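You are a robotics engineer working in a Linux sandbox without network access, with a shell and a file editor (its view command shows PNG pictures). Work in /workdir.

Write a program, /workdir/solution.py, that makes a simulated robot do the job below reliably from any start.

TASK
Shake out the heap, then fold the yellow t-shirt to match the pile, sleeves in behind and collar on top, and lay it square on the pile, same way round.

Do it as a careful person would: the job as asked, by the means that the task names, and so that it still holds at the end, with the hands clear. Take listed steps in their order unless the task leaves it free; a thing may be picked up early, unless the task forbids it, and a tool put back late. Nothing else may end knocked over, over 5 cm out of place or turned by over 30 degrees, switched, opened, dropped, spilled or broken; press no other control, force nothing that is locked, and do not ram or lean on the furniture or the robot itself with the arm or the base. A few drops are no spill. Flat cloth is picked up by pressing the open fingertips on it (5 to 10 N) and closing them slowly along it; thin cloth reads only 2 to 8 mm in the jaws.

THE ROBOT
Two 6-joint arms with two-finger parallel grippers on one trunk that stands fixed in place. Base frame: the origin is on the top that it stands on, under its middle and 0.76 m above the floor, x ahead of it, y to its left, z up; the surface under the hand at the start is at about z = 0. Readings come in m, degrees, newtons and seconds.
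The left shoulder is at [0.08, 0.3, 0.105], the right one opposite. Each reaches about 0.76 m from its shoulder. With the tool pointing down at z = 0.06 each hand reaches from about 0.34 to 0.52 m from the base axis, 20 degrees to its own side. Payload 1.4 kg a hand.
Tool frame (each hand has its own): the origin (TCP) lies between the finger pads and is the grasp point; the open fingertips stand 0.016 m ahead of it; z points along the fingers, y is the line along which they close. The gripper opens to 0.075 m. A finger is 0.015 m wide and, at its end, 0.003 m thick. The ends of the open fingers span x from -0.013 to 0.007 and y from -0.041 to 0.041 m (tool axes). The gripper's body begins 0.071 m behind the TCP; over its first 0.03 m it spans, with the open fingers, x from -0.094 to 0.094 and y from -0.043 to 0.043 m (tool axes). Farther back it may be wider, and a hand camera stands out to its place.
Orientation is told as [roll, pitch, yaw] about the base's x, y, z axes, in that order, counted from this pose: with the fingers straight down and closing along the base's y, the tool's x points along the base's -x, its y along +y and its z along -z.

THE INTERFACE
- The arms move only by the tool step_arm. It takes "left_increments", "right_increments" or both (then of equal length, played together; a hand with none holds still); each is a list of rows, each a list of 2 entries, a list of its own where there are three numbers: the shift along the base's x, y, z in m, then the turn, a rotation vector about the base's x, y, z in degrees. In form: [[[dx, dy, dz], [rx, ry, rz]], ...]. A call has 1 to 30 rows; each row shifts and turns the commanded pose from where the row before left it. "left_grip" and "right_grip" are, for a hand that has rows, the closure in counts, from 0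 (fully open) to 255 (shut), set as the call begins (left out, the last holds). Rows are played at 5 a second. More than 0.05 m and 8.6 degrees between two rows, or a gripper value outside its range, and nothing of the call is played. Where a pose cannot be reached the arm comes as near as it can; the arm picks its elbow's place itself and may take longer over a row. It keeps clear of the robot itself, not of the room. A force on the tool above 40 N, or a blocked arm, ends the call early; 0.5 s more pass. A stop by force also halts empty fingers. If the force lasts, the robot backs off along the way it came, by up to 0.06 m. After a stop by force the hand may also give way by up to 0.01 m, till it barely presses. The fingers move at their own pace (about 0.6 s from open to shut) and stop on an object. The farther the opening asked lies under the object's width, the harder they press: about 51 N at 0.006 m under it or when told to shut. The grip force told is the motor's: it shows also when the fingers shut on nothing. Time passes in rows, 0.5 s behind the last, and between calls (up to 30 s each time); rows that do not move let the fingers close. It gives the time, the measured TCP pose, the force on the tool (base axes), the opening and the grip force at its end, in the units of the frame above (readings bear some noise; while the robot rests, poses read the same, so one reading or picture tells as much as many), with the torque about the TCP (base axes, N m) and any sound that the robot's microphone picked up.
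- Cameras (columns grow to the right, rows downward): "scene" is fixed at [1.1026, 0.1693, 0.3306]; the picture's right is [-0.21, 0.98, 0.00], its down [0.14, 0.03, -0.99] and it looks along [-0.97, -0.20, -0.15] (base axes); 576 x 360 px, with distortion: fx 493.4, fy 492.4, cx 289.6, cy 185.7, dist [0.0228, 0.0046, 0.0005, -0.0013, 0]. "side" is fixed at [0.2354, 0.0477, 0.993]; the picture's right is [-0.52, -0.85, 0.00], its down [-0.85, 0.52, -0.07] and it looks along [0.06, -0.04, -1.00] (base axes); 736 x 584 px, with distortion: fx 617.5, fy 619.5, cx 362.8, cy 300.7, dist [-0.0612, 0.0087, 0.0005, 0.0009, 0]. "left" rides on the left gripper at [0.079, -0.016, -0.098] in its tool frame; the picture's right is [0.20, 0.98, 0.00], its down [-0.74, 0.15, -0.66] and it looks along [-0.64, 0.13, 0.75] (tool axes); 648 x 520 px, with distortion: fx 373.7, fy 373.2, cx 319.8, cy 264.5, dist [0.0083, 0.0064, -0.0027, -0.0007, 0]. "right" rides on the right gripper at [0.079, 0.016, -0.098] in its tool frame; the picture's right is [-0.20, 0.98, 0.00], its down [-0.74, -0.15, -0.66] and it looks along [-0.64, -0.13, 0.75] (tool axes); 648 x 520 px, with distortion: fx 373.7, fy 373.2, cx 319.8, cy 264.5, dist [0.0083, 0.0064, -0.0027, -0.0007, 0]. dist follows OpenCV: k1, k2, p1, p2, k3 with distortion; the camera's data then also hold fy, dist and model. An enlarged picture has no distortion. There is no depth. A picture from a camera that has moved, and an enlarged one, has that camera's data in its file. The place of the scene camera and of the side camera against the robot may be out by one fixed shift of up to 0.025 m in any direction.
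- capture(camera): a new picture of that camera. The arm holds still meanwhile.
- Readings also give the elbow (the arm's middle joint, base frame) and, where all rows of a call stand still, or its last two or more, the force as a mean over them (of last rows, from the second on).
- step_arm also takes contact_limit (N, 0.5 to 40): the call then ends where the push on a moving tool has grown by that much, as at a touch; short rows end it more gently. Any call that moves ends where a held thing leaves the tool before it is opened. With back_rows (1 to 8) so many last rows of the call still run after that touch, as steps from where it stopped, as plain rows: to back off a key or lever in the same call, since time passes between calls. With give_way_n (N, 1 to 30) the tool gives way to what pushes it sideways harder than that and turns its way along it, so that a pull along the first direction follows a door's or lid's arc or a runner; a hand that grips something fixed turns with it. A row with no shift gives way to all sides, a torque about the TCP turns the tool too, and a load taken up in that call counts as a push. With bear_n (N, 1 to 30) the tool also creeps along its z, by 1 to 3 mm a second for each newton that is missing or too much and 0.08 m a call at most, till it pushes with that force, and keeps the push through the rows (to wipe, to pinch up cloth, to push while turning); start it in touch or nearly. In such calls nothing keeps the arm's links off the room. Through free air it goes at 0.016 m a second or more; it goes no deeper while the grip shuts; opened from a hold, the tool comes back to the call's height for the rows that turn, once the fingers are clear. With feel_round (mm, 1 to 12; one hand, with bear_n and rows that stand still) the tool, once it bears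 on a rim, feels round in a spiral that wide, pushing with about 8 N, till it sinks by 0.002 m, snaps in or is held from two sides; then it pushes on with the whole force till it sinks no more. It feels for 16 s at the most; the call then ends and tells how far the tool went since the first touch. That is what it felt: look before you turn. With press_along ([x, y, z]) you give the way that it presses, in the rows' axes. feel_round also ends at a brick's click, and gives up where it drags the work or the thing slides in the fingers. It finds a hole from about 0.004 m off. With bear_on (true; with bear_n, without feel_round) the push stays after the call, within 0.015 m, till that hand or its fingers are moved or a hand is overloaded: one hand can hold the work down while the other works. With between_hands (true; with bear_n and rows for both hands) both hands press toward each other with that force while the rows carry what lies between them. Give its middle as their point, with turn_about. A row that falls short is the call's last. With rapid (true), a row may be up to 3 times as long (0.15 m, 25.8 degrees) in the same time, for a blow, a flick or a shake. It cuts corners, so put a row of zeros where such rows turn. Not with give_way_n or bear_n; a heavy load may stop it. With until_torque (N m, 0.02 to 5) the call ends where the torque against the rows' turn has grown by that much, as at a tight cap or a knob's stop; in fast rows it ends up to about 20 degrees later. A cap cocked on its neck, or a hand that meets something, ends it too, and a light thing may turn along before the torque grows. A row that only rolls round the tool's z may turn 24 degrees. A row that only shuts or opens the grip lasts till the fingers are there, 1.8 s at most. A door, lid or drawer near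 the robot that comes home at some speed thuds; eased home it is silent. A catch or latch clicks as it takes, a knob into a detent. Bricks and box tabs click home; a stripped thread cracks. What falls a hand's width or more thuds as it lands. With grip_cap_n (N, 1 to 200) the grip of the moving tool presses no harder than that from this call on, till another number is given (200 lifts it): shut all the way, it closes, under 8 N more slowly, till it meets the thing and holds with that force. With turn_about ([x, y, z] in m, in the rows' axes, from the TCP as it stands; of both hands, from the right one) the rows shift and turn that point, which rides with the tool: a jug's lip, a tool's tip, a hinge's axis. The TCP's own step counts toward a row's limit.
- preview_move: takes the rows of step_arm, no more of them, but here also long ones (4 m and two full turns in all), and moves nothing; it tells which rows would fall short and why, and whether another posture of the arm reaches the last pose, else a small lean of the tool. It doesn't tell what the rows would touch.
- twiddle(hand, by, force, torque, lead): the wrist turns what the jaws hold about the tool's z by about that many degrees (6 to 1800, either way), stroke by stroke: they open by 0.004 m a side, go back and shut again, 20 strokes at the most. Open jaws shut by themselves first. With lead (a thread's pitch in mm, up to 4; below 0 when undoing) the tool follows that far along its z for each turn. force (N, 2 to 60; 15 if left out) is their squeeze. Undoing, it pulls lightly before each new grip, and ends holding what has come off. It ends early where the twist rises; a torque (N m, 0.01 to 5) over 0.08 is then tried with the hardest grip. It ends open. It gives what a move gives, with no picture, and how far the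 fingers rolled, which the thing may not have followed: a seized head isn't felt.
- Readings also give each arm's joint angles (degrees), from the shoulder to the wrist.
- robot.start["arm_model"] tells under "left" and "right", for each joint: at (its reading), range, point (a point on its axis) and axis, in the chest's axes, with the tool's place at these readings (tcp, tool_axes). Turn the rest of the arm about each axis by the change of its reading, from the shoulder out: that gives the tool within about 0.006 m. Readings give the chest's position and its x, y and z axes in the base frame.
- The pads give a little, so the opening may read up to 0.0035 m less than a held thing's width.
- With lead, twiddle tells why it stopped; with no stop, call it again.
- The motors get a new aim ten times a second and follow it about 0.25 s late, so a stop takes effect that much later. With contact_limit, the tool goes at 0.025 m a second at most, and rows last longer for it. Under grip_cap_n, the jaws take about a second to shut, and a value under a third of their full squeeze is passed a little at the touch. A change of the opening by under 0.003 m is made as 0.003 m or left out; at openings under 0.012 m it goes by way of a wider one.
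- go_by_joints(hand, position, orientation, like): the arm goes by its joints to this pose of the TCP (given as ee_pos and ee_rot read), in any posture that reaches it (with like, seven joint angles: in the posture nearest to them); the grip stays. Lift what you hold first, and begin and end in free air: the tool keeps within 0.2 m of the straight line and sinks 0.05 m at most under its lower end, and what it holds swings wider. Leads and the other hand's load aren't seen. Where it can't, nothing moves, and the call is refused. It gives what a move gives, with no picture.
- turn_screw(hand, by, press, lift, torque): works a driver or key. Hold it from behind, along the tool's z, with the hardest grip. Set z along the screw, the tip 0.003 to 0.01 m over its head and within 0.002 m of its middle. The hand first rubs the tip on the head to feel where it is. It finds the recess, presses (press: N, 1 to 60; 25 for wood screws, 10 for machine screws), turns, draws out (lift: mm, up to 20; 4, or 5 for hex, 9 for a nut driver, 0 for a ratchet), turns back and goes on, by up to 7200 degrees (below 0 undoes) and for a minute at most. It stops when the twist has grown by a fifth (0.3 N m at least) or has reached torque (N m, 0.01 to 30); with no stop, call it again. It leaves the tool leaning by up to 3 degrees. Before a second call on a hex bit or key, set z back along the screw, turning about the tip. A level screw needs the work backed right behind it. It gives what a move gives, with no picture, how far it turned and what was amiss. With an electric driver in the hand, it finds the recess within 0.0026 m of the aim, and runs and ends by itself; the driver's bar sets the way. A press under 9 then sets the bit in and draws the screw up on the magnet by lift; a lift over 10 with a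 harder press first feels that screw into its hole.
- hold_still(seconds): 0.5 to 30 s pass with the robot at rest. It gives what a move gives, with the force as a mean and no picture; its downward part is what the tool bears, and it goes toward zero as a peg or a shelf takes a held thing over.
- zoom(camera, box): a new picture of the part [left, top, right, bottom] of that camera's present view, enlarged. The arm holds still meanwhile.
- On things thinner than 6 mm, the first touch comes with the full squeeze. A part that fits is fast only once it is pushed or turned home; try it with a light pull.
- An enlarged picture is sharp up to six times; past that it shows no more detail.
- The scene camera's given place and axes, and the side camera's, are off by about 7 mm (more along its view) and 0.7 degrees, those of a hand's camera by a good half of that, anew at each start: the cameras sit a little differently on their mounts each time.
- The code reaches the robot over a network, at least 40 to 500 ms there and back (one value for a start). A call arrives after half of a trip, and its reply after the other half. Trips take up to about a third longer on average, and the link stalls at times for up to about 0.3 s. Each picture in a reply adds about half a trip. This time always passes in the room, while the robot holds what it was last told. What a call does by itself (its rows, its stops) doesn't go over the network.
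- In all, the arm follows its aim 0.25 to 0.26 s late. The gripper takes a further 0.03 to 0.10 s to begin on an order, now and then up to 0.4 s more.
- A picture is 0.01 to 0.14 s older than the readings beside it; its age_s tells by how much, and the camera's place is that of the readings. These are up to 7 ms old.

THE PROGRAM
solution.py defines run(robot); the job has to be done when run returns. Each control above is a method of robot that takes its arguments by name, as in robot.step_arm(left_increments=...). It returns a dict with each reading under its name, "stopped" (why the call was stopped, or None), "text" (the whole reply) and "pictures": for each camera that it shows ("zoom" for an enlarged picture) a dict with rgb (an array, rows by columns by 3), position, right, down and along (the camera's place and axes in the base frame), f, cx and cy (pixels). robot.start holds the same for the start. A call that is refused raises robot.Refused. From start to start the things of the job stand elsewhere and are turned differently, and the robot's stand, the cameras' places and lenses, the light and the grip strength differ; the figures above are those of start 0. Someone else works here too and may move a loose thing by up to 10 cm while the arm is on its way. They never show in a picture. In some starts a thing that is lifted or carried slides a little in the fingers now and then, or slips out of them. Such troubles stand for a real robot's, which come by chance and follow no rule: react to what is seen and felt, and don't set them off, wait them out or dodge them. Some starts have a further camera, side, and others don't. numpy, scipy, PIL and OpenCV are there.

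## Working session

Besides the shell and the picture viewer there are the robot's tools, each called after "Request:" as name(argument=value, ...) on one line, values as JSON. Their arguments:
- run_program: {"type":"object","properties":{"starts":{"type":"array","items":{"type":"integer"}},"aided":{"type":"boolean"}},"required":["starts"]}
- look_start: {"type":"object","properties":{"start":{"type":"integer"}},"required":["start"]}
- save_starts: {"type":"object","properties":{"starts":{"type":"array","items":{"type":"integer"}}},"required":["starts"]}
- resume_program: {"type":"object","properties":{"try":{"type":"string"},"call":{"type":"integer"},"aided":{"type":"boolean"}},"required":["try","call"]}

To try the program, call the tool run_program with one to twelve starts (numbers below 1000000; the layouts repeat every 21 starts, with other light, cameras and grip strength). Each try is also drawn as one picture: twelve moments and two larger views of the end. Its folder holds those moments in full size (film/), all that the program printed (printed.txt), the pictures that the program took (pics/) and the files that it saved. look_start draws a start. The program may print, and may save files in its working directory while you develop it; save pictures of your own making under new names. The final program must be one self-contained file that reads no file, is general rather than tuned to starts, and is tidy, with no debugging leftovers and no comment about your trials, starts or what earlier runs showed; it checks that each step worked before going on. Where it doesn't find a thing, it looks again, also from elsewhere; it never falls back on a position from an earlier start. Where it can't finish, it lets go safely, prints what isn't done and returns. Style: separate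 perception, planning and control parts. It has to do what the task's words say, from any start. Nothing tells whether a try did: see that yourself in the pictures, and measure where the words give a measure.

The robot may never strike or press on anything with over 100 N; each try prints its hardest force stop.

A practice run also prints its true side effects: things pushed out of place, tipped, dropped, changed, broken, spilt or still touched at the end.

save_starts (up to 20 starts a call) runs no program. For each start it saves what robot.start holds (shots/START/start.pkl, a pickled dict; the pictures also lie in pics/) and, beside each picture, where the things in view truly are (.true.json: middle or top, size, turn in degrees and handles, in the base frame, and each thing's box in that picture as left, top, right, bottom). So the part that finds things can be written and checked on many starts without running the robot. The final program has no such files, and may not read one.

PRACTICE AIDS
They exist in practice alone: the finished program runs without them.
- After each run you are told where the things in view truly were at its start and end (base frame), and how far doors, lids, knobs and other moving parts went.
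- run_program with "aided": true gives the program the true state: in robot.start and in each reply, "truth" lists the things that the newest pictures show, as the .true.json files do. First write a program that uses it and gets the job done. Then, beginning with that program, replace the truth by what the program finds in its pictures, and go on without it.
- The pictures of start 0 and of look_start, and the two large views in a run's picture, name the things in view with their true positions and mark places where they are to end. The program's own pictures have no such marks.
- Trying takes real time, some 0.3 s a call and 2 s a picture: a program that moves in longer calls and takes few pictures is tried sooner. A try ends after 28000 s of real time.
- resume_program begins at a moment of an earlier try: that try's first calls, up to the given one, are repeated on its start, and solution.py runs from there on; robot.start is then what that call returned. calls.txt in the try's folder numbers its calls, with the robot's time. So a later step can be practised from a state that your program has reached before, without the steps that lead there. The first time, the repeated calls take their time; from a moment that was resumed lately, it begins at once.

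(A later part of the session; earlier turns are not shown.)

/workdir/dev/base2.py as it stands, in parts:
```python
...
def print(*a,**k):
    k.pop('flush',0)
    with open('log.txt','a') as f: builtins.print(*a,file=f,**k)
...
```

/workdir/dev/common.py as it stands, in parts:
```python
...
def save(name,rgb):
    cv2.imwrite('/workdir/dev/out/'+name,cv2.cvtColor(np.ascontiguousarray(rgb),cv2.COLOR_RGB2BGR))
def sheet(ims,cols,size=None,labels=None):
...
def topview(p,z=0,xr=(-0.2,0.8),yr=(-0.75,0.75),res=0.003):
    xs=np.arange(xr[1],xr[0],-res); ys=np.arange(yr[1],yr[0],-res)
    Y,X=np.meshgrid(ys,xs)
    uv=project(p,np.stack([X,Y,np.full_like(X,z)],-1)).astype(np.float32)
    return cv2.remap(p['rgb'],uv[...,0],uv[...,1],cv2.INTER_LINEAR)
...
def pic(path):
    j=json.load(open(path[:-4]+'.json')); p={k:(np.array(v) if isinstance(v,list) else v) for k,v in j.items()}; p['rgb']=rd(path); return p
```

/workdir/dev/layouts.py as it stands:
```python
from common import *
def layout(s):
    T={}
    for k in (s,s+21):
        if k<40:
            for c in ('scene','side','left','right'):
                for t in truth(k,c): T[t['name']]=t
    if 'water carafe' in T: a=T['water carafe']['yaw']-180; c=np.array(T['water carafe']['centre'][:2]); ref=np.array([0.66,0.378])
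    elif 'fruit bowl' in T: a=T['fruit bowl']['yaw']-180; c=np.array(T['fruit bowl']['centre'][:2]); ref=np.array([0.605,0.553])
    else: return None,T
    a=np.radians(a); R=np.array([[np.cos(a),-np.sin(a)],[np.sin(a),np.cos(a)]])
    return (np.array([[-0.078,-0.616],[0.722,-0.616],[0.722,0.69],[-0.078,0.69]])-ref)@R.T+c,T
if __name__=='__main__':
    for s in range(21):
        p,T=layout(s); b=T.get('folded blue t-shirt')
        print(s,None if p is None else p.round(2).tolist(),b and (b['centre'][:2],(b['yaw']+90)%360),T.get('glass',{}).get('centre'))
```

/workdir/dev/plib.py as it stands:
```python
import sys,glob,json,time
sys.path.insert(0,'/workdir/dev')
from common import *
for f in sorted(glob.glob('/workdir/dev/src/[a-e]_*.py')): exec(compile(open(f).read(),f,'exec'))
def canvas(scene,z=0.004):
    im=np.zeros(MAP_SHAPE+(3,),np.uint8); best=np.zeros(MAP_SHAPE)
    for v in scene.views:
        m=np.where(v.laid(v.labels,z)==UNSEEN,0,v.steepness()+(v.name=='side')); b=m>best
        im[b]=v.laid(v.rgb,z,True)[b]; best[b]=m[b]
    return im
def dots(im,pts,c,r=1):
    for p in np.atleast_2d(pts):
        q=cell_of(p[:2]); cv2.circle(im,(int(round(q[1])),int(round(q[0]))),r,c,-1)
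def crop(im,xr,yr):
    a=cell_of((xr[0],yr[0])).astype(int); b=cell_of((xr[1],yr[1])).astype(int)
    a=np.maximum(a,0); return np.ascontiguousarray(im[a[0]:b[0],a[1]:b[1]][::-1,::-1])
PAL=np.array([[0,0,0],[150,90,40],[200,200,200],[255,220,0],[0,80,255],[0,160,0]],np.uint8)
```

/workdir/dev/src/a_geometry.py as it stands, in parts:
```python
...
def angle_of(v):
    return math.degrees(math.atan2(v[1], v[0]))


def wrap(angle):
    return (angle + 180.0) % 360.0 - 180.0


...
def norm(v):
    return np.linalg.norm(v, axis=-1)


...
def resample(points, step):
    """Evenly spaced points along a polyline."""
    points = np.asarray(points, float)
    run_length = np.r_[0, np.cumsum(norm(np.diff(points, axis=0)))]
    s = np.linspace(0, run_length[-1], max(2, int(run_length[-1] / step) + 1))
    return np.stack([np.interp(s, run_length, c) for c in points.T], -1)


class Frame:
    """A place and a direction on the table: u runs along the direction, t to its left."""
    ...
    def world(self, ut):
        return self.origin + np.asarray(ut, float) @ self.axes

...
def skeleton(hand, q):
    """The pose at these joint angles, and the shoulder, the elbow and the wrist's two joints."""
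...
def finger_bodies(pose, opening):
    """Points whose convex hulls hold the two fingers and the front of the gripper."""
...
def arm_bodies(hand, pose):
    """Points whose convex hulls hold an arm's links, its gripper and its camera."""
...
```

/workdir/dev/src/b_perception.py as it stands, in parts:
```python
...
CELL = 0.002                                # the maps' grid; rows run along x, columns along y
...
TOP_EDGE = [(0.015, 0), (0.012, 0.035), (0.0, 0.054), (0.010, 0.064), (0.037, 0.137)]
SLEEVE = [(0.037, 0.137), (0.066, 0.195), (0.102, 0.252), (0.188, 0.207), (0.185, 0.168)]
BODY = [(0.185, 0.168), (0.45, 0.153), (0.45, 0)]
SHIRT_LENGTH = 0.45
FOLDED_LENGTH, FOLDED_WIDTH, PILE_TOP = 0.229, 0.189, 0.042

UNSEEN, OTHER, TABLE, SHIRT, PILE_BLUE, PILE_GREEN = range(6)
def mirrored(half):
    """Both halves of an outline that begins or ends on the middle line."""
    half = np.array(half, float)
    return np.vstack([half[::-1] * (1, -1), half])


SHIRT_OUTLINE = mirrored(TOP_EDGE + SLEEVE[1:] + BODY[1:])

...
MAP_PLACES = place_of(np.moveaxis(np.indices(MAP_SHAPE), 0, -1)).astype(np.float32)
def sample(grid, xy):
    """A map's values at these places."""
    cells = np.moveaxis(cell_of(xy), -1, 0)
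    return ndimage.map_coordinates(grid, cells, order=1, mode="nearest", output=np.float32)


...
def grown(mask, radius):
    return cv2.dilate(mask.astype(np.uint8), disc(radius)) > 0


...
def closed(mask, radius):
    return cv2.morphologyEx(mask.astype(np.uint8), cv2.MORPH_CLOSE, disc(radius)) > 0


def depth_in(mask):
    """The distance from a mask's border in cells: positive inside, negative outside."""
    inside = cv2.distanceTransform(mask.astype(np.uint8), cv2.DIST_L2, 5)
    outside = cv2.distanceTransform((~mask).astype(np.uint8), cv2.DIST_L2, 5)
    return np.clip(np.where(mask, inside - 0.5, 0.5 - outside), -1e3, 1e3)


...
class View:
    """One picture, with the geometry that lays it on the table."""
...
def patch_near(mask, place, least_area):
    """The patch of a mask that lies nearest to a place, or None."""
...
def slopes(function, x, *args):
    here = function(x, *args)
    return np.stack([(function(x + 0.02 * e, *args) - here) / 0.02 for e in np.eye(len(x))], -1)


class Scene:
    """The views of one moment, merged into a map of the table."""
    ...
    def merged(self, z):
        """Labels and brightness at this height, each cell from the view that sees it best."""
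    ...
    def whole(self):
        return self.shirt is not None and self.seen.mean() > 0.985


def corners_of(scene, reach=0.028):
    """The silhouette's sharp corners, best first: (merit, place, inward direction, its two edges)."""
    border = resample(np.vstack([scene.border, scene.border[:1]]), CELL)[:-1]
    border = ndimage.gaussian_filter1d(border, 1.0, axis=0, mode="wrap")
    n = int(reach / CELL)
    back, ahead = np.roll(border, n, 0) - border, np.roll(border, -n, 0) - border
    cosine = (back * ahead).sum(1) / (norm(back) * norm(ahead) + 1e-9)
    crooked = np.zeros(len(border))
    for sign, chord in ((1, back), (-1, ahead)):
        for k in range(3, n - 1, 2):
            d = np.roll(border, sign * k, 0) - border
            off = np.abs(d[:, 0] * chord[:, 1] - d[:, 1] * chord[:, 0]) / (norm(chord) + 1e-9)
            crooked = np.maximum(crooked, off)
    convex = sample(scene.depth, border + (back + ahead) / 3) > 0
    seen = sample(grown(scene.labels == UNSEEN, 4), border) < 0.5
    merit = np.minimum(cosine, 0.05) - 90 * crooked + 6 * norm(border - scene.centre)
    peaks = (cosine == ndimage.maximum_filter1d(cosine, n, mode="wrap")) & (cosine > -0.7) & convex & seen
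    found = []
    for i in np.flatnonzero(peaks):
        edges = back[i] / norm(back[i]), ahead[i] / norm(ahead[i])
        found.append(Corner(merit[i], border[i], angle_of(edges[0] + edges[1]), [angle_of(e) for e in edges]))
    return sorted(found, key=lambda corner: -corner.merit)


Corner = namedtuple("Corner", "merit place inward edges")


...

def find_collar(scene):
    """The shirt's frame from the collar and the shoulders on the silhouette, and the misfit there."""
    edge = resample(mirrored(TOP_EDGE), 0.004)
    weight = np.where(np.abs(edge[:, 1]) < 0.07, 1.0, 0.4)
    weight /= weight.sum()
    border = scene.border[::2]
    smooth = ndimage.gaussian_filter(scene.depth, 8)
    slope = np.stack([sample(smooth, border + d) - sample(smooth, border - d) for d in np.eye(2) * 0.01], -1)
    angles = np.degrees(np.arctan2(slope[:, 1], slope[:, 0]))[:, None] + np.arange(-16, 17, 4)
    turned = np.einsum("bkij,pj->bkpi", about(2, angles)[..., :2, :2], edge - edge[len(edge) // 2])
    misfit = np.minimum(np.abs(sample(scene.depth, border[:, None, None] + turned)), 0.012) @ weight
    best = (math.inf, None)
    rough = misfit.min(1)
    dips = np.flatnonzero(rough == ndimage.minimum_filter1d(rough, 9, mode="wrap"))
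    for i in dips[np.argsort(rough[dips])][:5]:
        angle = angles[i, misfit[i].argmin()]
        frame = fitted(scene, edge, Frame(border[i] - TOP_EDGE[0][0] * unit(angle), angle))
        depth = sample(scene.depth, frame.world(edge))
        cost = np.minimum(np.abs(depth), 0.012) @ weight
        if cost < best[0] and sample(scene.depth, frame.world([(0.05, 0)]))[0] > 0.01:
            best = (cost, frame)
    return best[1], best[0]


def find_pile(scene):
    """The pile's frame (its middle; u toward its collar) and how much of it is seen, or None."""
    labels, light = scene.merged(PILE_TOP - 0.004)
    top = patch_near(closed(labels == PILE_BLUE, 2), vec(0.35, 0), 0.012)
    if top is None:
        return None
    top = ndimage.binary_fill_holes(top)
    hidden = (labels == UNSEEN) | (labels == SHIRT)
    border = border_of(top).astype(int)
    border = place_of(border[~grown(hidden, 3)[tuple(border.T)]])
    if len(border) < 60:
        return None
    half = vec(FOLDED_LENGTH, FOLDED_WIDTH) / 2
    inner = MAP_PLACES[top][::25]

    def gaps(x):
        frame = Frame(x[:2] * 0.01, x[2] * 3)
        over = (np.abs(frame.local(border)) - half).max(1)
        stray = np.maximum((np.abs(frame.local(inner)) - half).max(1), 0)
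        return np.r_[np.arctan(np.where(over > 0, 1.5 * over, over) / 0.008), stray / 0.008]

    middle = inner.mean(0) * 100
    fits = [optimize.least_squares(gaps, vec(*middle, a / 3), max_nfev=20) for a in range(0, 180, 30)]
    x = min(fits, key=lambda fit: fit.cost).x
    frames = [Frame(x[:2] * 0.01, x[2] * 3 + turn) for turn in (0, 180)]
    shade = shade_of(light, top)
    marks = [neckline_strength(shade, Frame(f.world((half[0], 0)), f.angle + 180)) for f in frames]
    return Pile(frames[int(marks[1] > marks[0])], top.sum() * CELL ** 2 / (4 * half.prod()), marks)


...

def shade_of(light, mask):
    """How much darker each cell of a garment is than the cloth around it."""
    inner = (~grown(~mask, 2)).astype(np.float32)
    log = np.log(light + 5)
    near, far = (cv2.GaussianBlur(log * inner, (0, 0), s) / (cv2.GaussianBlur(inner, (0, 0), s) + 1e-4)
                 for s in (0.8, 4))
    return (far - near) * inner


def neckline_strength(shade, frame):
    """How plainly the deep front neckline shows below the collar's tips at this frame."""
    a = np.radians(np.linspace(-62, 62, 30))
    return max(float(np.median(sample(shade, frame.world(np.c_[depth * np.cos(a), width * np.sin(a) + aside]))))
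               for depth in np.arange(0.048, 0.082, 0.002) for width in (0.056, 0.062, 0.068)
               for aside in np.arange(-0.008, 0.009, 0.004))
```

View /workdir/dev/out/a.png

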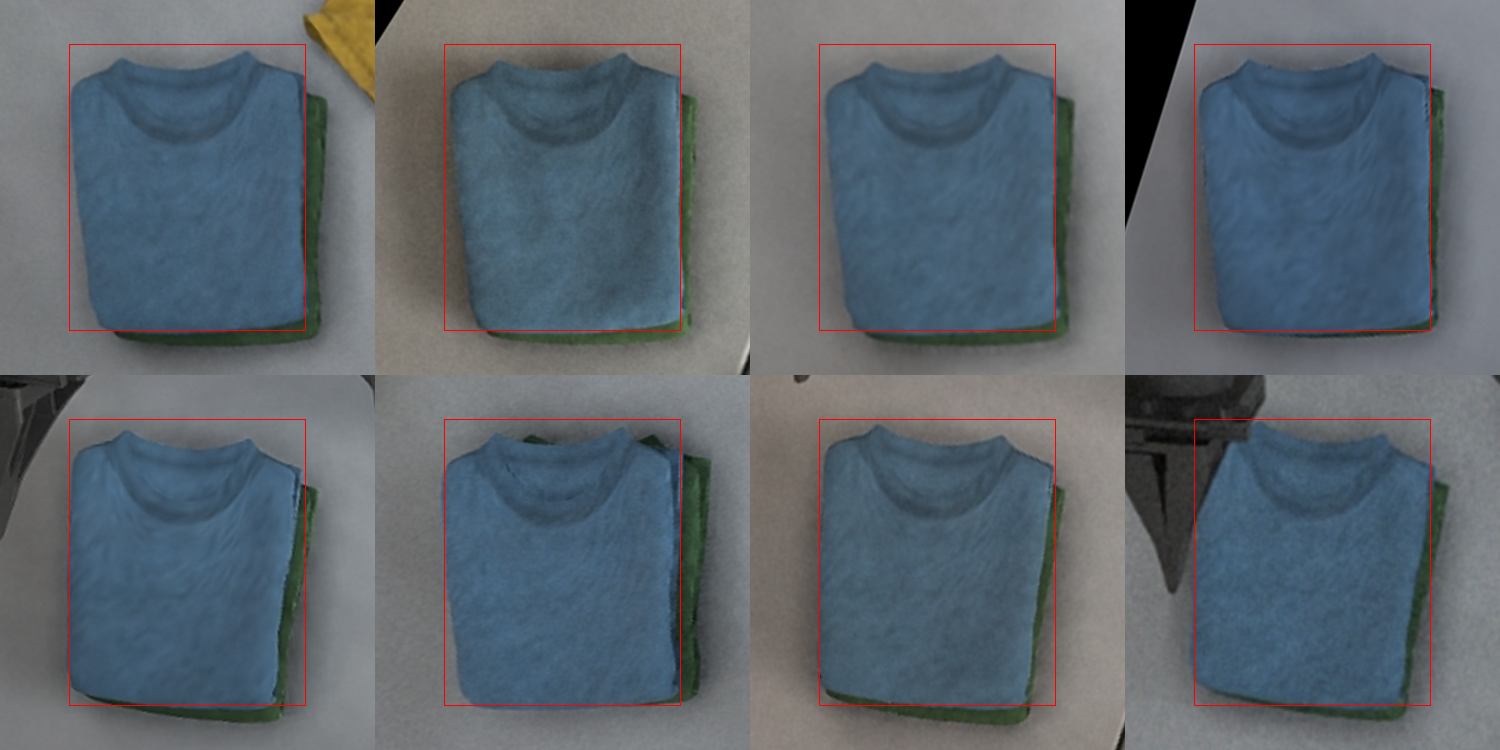

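```bash
cd /workdir/dev; python3 - <<'E'
p='src/b_perception.py'; s=open(p).read()
s=s.replace("FOLDED_LENGTH, FOLDED_WIDTH, PILE_TOP = 0.229, 0.189, 0.042","FOLDED = TOP_EDGE[:4] + [(0.022, 0.093), (0.213, 0.083), (0.222, 0.074), (0.223, 0)]\nFOLDED_LENGTH, PILE_TOP = 0.223, 0.042")
s=s.replace("SHIRT_OUTLINE = mirrored(TOP_EDGE + SLEEVE[1:] + BODY[1:])","SHIRT_OUTLINE = resample(mirrored(TOP_EDGE + SLEEVE[1:] + BODY[1:]), 0.006)\nFOLDED_OUTLINE = resample(mirrored(FOLDED), 0.006)")
a=s.index("def find_pile(scene):"); b=s.index("def shade_of")
s=s[:a]+'''Folded = namedtuple("Folded", "frame seen misfit sure")


def find_folded(mask, hidden, light):
    """A folded shirt's frame, the share of its outline that is seen, the misfit there, and
    whether its neckline bears the direction out."""
    depth, known = depth_in(mask) * CELL, (~grown(hidden, 3)).astype(np.float32)
    middle = vec(FOLDED_LENGTH / 2, 0)

    def frame_at(x):
        return Frame(Frame(x[:2] * 0.01, x[2] * 3).world(-middle), x[2] * 3)

    def gaps(x):
        outline = frame_at(x).world(FOLDED_OUTLINE)
        seen = sample(known, outline)
        return np.r_[np.arctan(sample(depth, outline) / 0.008) * seen, 0.6 * (1 - seen)]

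    shade, fits = shade_of(light, mask), []
    for angle in range(0, 360, 30):
        fit = optimize.least_squares(gaps, vec(*MAP_PLACES[mask].mean(0) * 100, angle / 3),
                                     jac=lambda x: slopes(gaps, x), max_nfev=15)
        fits.append((fit.cost, frame_at(fit.x)))
    fits = [(cost, frame, neckline_strength(shade, frame)) for cost, frame in sorted(fits, key=lambda f: f[0])[:6]]
    _, frame, neckline = min(fits, key=lambda fit: fit[0] - 500 * min(fit[2], 0.04))
    outline = frame.world(FOLDED_OUTLINE)
    seen = sample(known, outline) > 0.5
    misfit = np.abs(sample(depth, outline[seen])).mean() if seen.any() else math.inf
    return Folded(frame, seen.mean(), misfit, neckline > 0.025)


def find_pile(scene):
    """The pile's top shirt, or None."""
    labels, light = scene.merged(PILE_TOP - 0.004)
    top = patch_near(closed(labels == PILE_BLUE, 2), vec(0.35, 0), 0.012)
    if top is None:
        return None
    return find_folded(ndimage.binary_fill_holes(top), (labels == UNSEEN) | (labels == SHIRT), light)


'''+s[b:]
a=s.index("def neckline_strength")
s=s[:a]+'''def neckline_strength(shade, frame):
    """How plainly the deep front neckline shows below the collar's tips at this frame."""
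    a = np.radians(np.linspace(-62, 62, 30))
    depth, width, aside = (g[..., None] for g in np.meshgrid(
        np.arange(0.048, 0.076, 0.002), (0.056, 0.062, 0.068), np.arange(-0.008, 0.009, 0.004)))
    arcs = np.stack([depth * np.cos(a), width * np.sin(a) + aside], -1)
    return float(np.median(sample(shade, frame.world(arcs)), -1).max())
'''
open(p,'w').write(s)
E
cat > t1.py <<'E'
from plib import *
from layouts import layout
ims=[]
look={h:skeleton(h,LOOK_JOINTS[h])[0] for h in HANDS}
for s in (0,1,4,8,9,11,13,14,17):
    T=layout(s)[1]; vs=[]
    fs=sorted(glob.glob(f'../runs/007_start{s}/pics/*.png'))[4:7]
    for f in fs:
        n=f.split('_')[-1][:-4]; p=pic(f)
        bodies=sum([finger_bodies(look[h],0)+(arm_bodies(h,look[h]) if h!=n else []) for h in HANDS],[])
        vs.append(View(n,p,bodies))
    c=np.array(T['yellow t-shirt']['centre'][:2])
    for use in (vs[:2],vs):
        t1=time.process_time(); sc=Scene(use,c); t2=time.process_time(); pl=find_pile(sc); t3=time.process_time()
        b=T.get('folded blue t-shirt') or dict(centre=[0,0],yaw=0)
        print(s,len(use),'whole',sc.whole(),'c',(sc.centre-c).round(3),'pile',pl and ((pl.frame.world((0.1115,0))-b['centre'][:2]).round(3),round(wrap(pl.frame.angle-b['yaw']+90)),round(float(pl.seen),2),round(float(pl.misfit),4),pl.sure),'t %.1f %.1f'%(t2-t1,t3-t2))
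        if len(use)==2:
            im=canvas(sc,0.038); dots(im,sc.border,(255,0,0),0)
            if pl: dots(im,pl.frame.world(FOLDED_OUTLINE),(255,255,0),1)
            ims.append(crop(im,(0,0.9),(-0.6,0.6)))
save('a.png',sheet(ims,3,(480,360)))
E
python3 t1.py
```

```text
0 2 whole True c [-0.011  0.008] pile (array([-0.004,  0.037]), 76, 0.54, 0.0041, False) t 0.1 0.3
0 3 whole True c [-0.004  0.014] pile (array([0.   , 0.014]), 0, 1.0, 0.0026, True) t 0.2 0.4
1 2 whole True c [-0.004  0.013] pile (array([-0.017,  0.009]), -168, 0.47, 0.0107, False) t 0.1 0.3
1 3 whole True c [-0.014  0.01 ] pile (array([-0.01 ,  0.006]), -2, 0.62, 0.0025, False) t 0.1 0.3
4 2 whole True c [ 0.001 -0.018] pile (array([-0.018, -0.032]), -1, 0.52, 0.013, False) t 0.1 0.2
4 3 whole True c [0.004 0.003] pile (array([0.003, 0.007]), 0, 1.0, 0.0017, True) t 0.1 0.3
8 2 whole True c [-0.008 -0.01 ] pile (array([-0.01 ,  0.004]), 11, 0.69, 0.0063, True) t 0.1 0.3
8 3 whole True c [ 0.005 -0.   ] pile (array([ 0.003, -0.006]), 0, 1.0, 0.0021, True) t 0.1 0.3
9 2 whole True c [-0.007 -0.01 ] pile (array([-0.006, -0.04 ]), -20, 0.63, 0.0058, False) t 0.1 0.3
9 3 whole True c [ 0.001 -0.006] pile (array([-0.005, -0.031]), -32, 0.66, 0.0078, False) t 0.1 0.3
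11 2 whole True c [-0.003  0.018] pile (array([-0.037,  0.027]), -50, 0.55, 0.0244, False) t 0.1 0.2
11 3 whole True c [-0.005 -0.   ] pile (array([ 0.001, -0.004]), 0, 1.0, 0.0018, True) t 0.1 0.3
13 2 whole True c [0.005 0.008] pile (array([-0.08 , -0.062]), 145, 0.02, 0.0054, False) t 0.1 0.2
13 3 whole True c [-0.008 -0.   ] pile (array([-0.001, -0.008]), 1, 0.81, 0.0013, True) t 0.1 0.3
14 2 whole True c [ 0.011 -0.036] pile (array([ 0.742, -0.029]), 167, 0.58, 0.0057, True) t 0.1 0.2
14 3 whole True c [-0.002  0.01 ] pile (array([0.75 , 0.004]), 170, 0.81, 0.0019, True) t 0.1 0.2
17 2 whole True c [-0.005  0.005] pile (array([0.007, 0.033]), -99, 0.73, 0.0083, False) t 0.1 0.2
17 3 whole True c [ 0.005 -0.008] pile (array([ 0.006, -0.006]), -1, 1.0, 0.0017, True) t 0.1 0.2
```

View /workdir/dev/out/a.png

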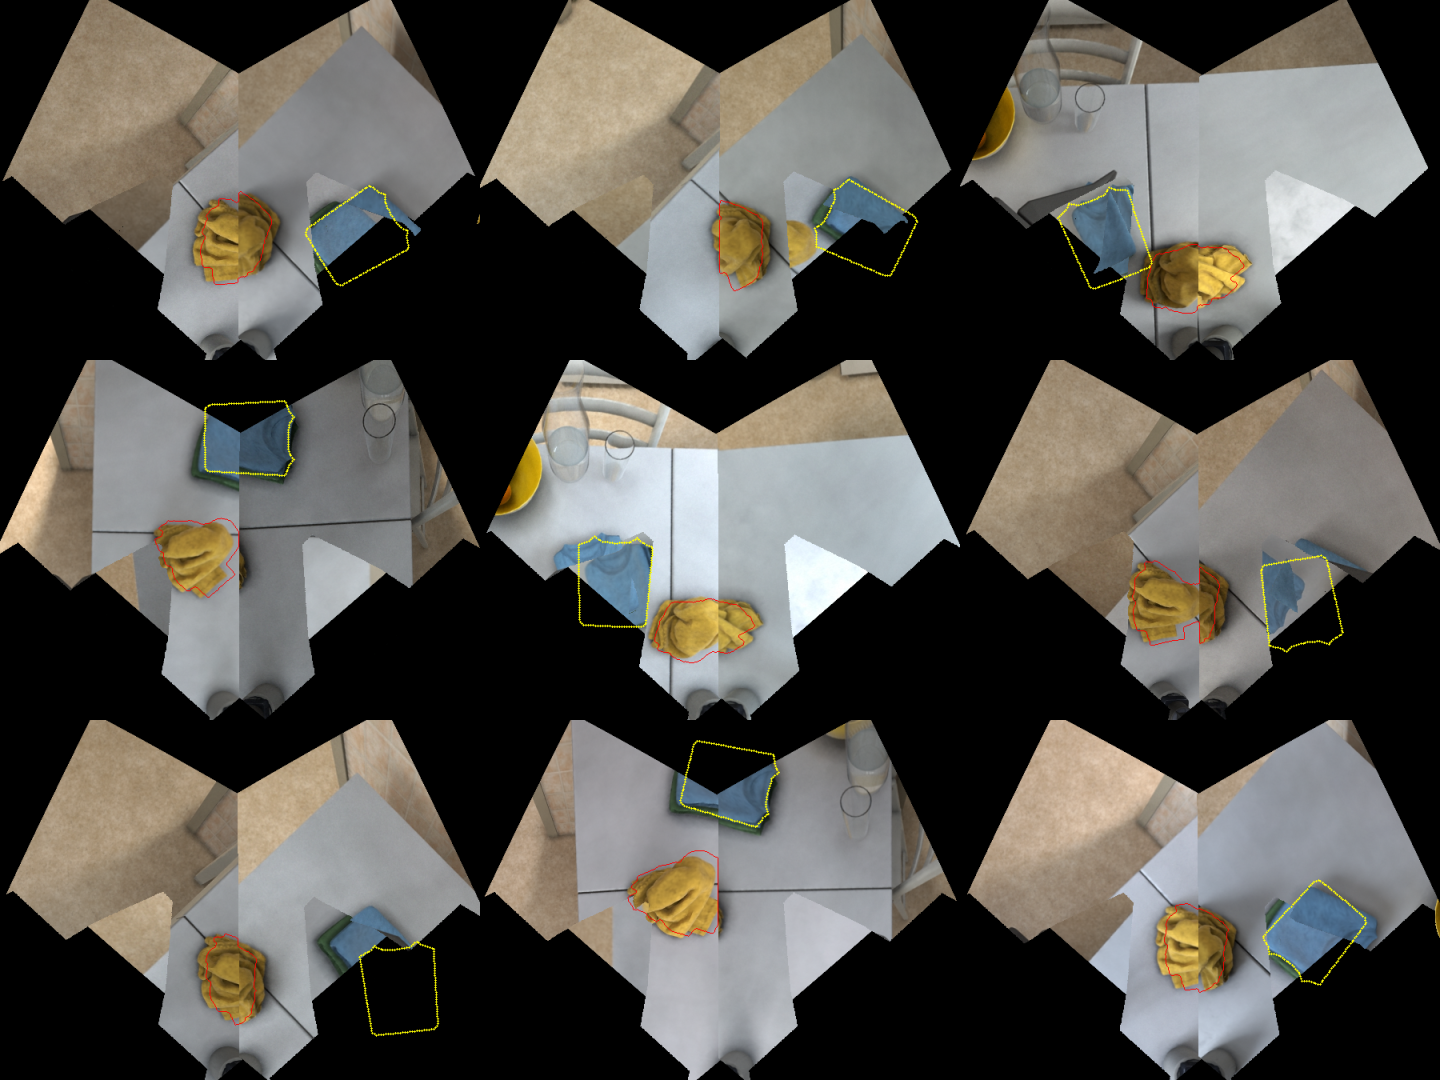

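```bash
cd /workdir/dev; cat > t3.py <<'E'
from plib import *
ims=[]
for d in sorted(glob.glob('../runs/00[456]_start*')):
    fs=sorted(glob.glob(d+'/pics/*_side.png'))[1:]
    for f in fs[:1]+fs[2:3]:
        v=View('side',pic(f)); sc=Scene([v],vec(0.35,-0.1))
        if sc.shirt is None: continue
        t=time.process_time(); F,m=find_collar(sc); t=time.process_time()-t
        im=canvas(sc); n=0
        if F is not None:
            dots(im,F.world(resample(mirrored(TOP_EDGE),0.004)),(255,0,0),1); n=neckline_strength(shade_of(sc.light,sc.shirt),F)
        im=crop(im,(0.05,0.7),(-0.45,0.3)); cv2.putText(im,'%s %.1f n%.0f'%(d[8:].replace('_start','/'),m*1000,n*1000),(3,22),0,0.8,(255,0,0),2); ims.append(im)
print(len(ims),t)
save('a.png',sheet(ims,8,(200,173)))
E
python3 t3.py
```

```text
38 0.07259051199999966
```

View /workdir/dev/out/a.png

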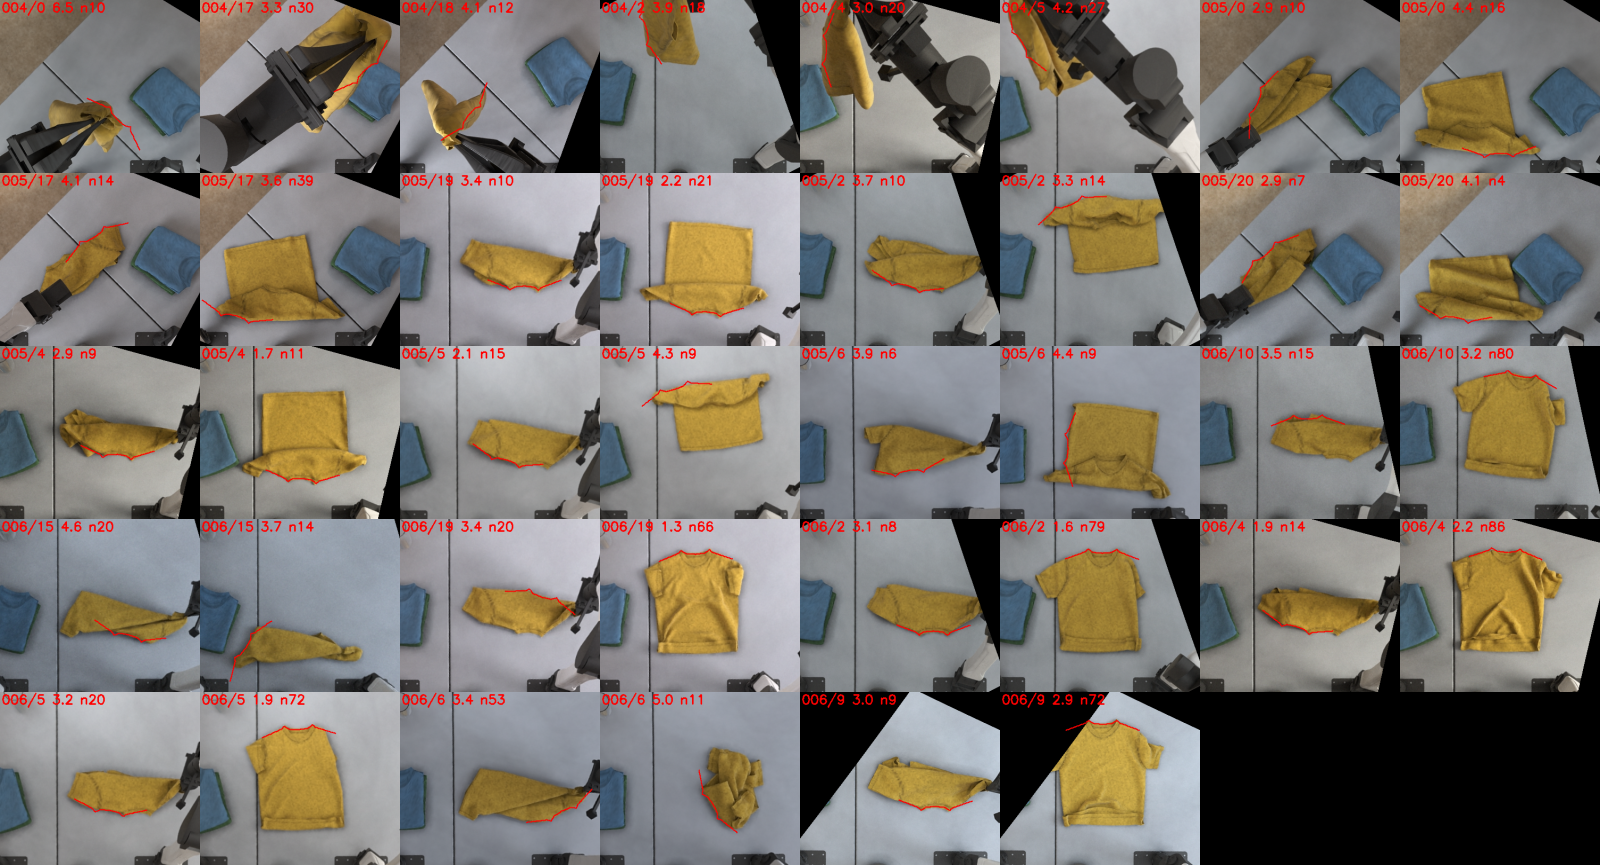

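```bash
cd /workdir/dev; cat > t4.py <<'E'
from plib import *
ims=[]
for r,s in [(5,19),(5,2),(5,4),(5,5),(5,6),(6,10),(6,19),(6,2),(6,4),(6,5),(6,9),(6,15)]:
    f=sorted(glob.glob(f'../runs/00{r}_start{s}/pics/*_side.png'))[1]
    t=topview(pic(f),0.005,(0.19,0.49),(-0.4,0.1),0.001).copy(); cv2.putText(t,f'{r}/{s}',(3,22),0,0.8,(255,0,0),2); ims.append(t)
save('a.png',sheet(ims,3))
E
python3 t4.py
```

```text
(no output)
```

View /workdir/dev/out/a.png

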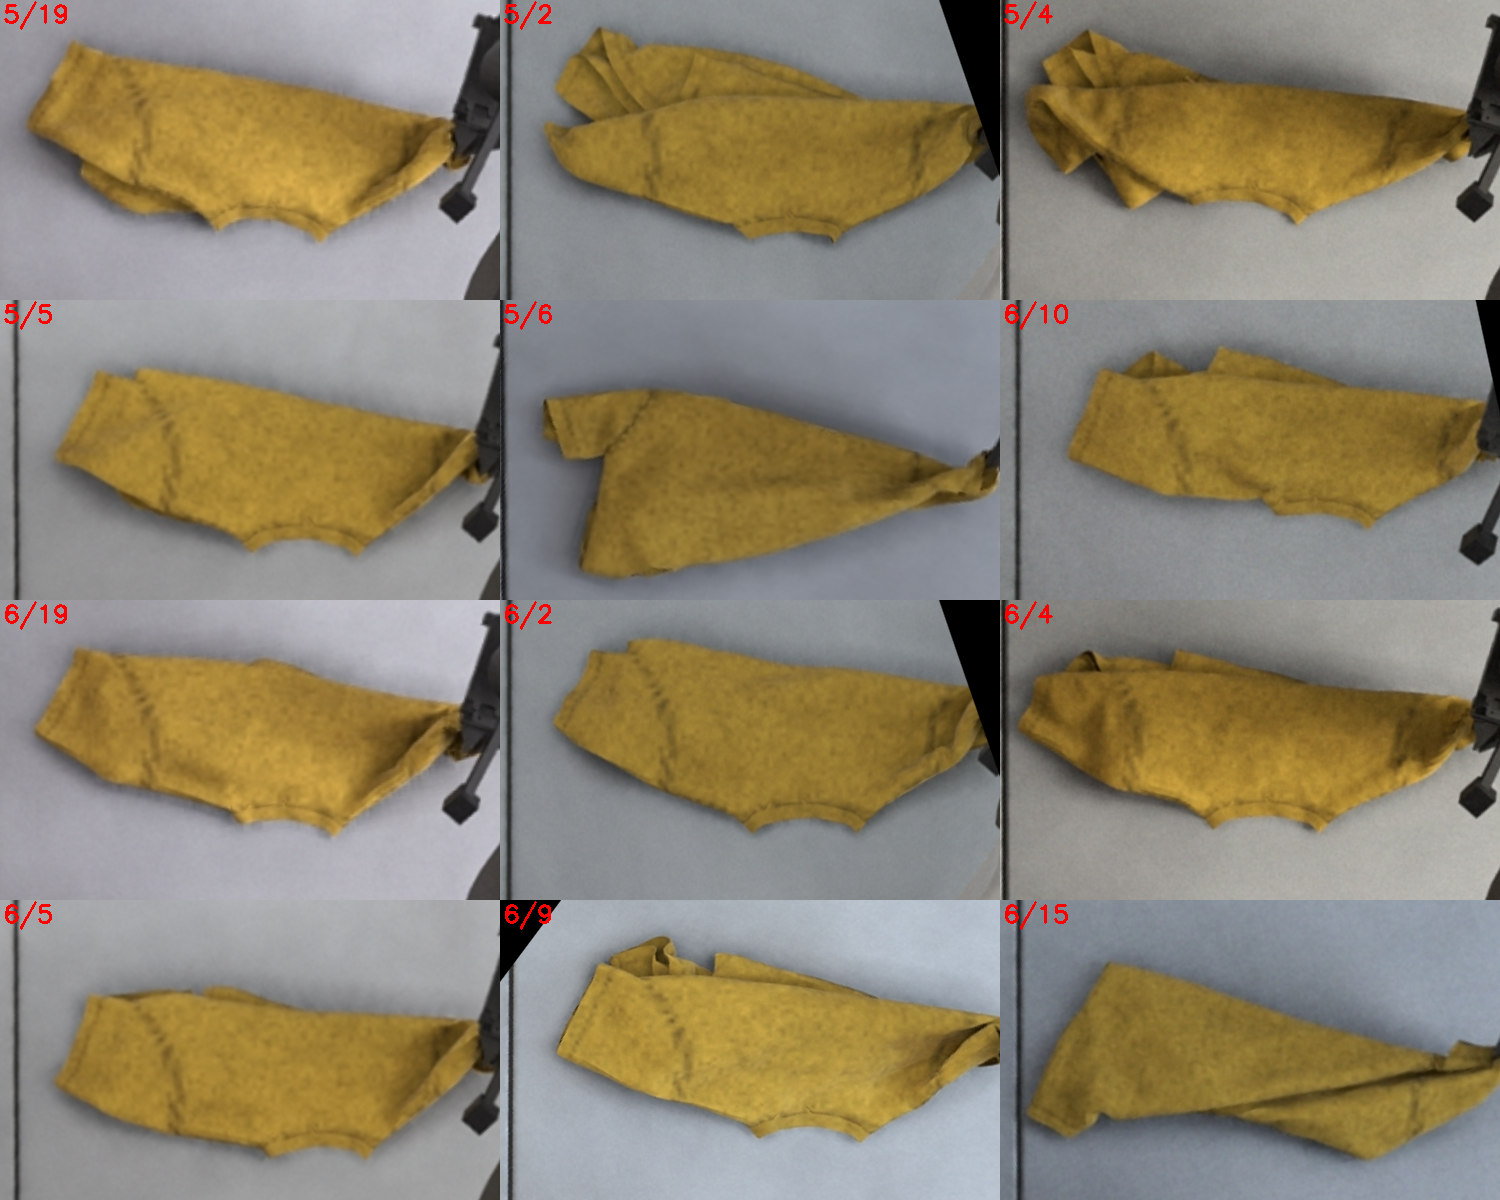

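```bash
cd /workdir/dev; python3 - <<'E'
p='src/b_perception.py'; s=open(p).read()
a=s.index("def find_collar(scene):"); b=s.index("Folded = namedtuple")
s=s[:a]+'''Collar = namedtuple("Collar", "frame merit front")


def find_collar(scene):
    """The stretch of the silhouette's border that is most like the collar: a hollow arc between
    two tips, with a seam behind it."""
    border, shade = smooth_border(scene), shade_of(scene.light, scene.shirt)
    way = np.roll(border, -2, 0) - np.roll(border, 2, 0)
    inward = way[:, ::-1] * (1, -1) / (norm(way)[:, None] + 1e-9)
    inward *= np.sign(np.mean(sample(scene.depth, border + 0.006 * inward)))
    middle = (np.roll(border, 6, 0) + np.roll(border, -6, 0)) / 2
    pointed = np.clip(((middle - border) * inward).sum(1) / 0.005, 0, 1)
    seams = np.array([sample(shade, border + d * inward) for d in np.arange(0.009, 0.0165, 0.0015)])
    best = (-math.inf, None)
    for length in range(44, 64, 2):
        index = (np.arange(len(border))[:, None] + np.arange(length + 1)) % len(border)
        arcs = border[index] - border[index[:, :1]]
        width = norm(arcs[:, -1])[:, None] + 1e-9
        along = arcs[:, -1] / width
        across = along[:, ::-1] * (1, -1)
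        across *= np.sign((across * inward[index[:, length // 2]]).sum(1))[:, None]
        bow = 1 - (2 * np.einsum("npi,ni->np", arcs, along) / width - 1) ** 2
        offset = np.einsum("npi,ni->np", arcs, across)
        hollow = (offset * bow).sum(1) / ((bow * bow).sum(1) + 1e-9)
        rough = (offset - hollow[:, None] * bow).std(1)
        seam = np.percentile(seams[:, index[:, 7:-7]], 35, axis=2).max(0)
        merit = (np.clip(seam / 0.03, -1, 1.3) + np.minimum(hollow / 0.01, 1) - np.maximum(hollow - 0.022, 0) / 0.01
                 + 0.6 * (pointed[index[:, 0]] + pointed[index[:, -1]]) - rough / 0.003)
        i = merit.argmax()
        if merit[i] > best[0]:
            best = (merit[i], Frame(border[index[i, [0, -1]]].mean(0), angle_of(across[i])))
    merit, frame = best
    return Collar(frame, merit, neckline_strength(shade, frame))


'''+s[b:]
s=s.replace('''    border = resample(np.vstack([scene.border, scene.border[:1]]), CELL)[:-1]
    border = ndimage.gaussian_filter1d(border, 1.0, axis=0, mode="wrap")
    n = int(reach / CELL)''','''    border, n = smooth_border(scene), int(reach / CELL)''')
s=s.replace('''def corners_of(''','''def smooth_border(scene):
    """The silhouette's border in even steps of one cell."""
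    border = ndimage.gaussian_filter1d(scene.border, 1.0, axis=0, mode="wrap")
    return resample(np.vstack([border, border[:1]]), CELL)[:-1]


Corner = namedtuple("Corner", "merit place inward edges")


def corners_of(''')
s=s.replace('''key=lambda corner: -corner.merit)


Corner = namedtuple("Corner", "merit place inward edges")
''','''key=lambda corner: -corner.merit)
''')
open(p,'w').write(s)
E
cat > t3.py <<'E'
from plib import *
ims=[]
for d in sorted(glob.glob('../runs/00[56]_start*')):
    fs=sorted(glob.glob(d+'/pics/*_side.png'))
    for f in fs[:2]+fs[3:4]:
        v=View('side',pic(f)); sc=Scene([v],vec(0.35,-0.1))
        if sc.shirt is None: continue
        t=time.process_time(); c=find_collar(sc); t=time.process_time()-t; F=c.frame
        im=canvas(sc)
        dots(im,F.world(resample(mirrored(TOP_EDGE),0.004)),(255,0,0),1)
        im=crop(im,(0.05,0.7),(-0.45,0.3)); cv2.putText(im,'%s %.1f n%.0f'%(d[10:].replace('_start','/'),c.merit,c.front*1000),(3,30),0,1.1,(255,0,0),3); ims.append(im)
print(len(ims),t)
save('a.png',sheet(ims,9,(176,152)))
E
python3 t3.py
```

```text
48 0.07895224499999998
```

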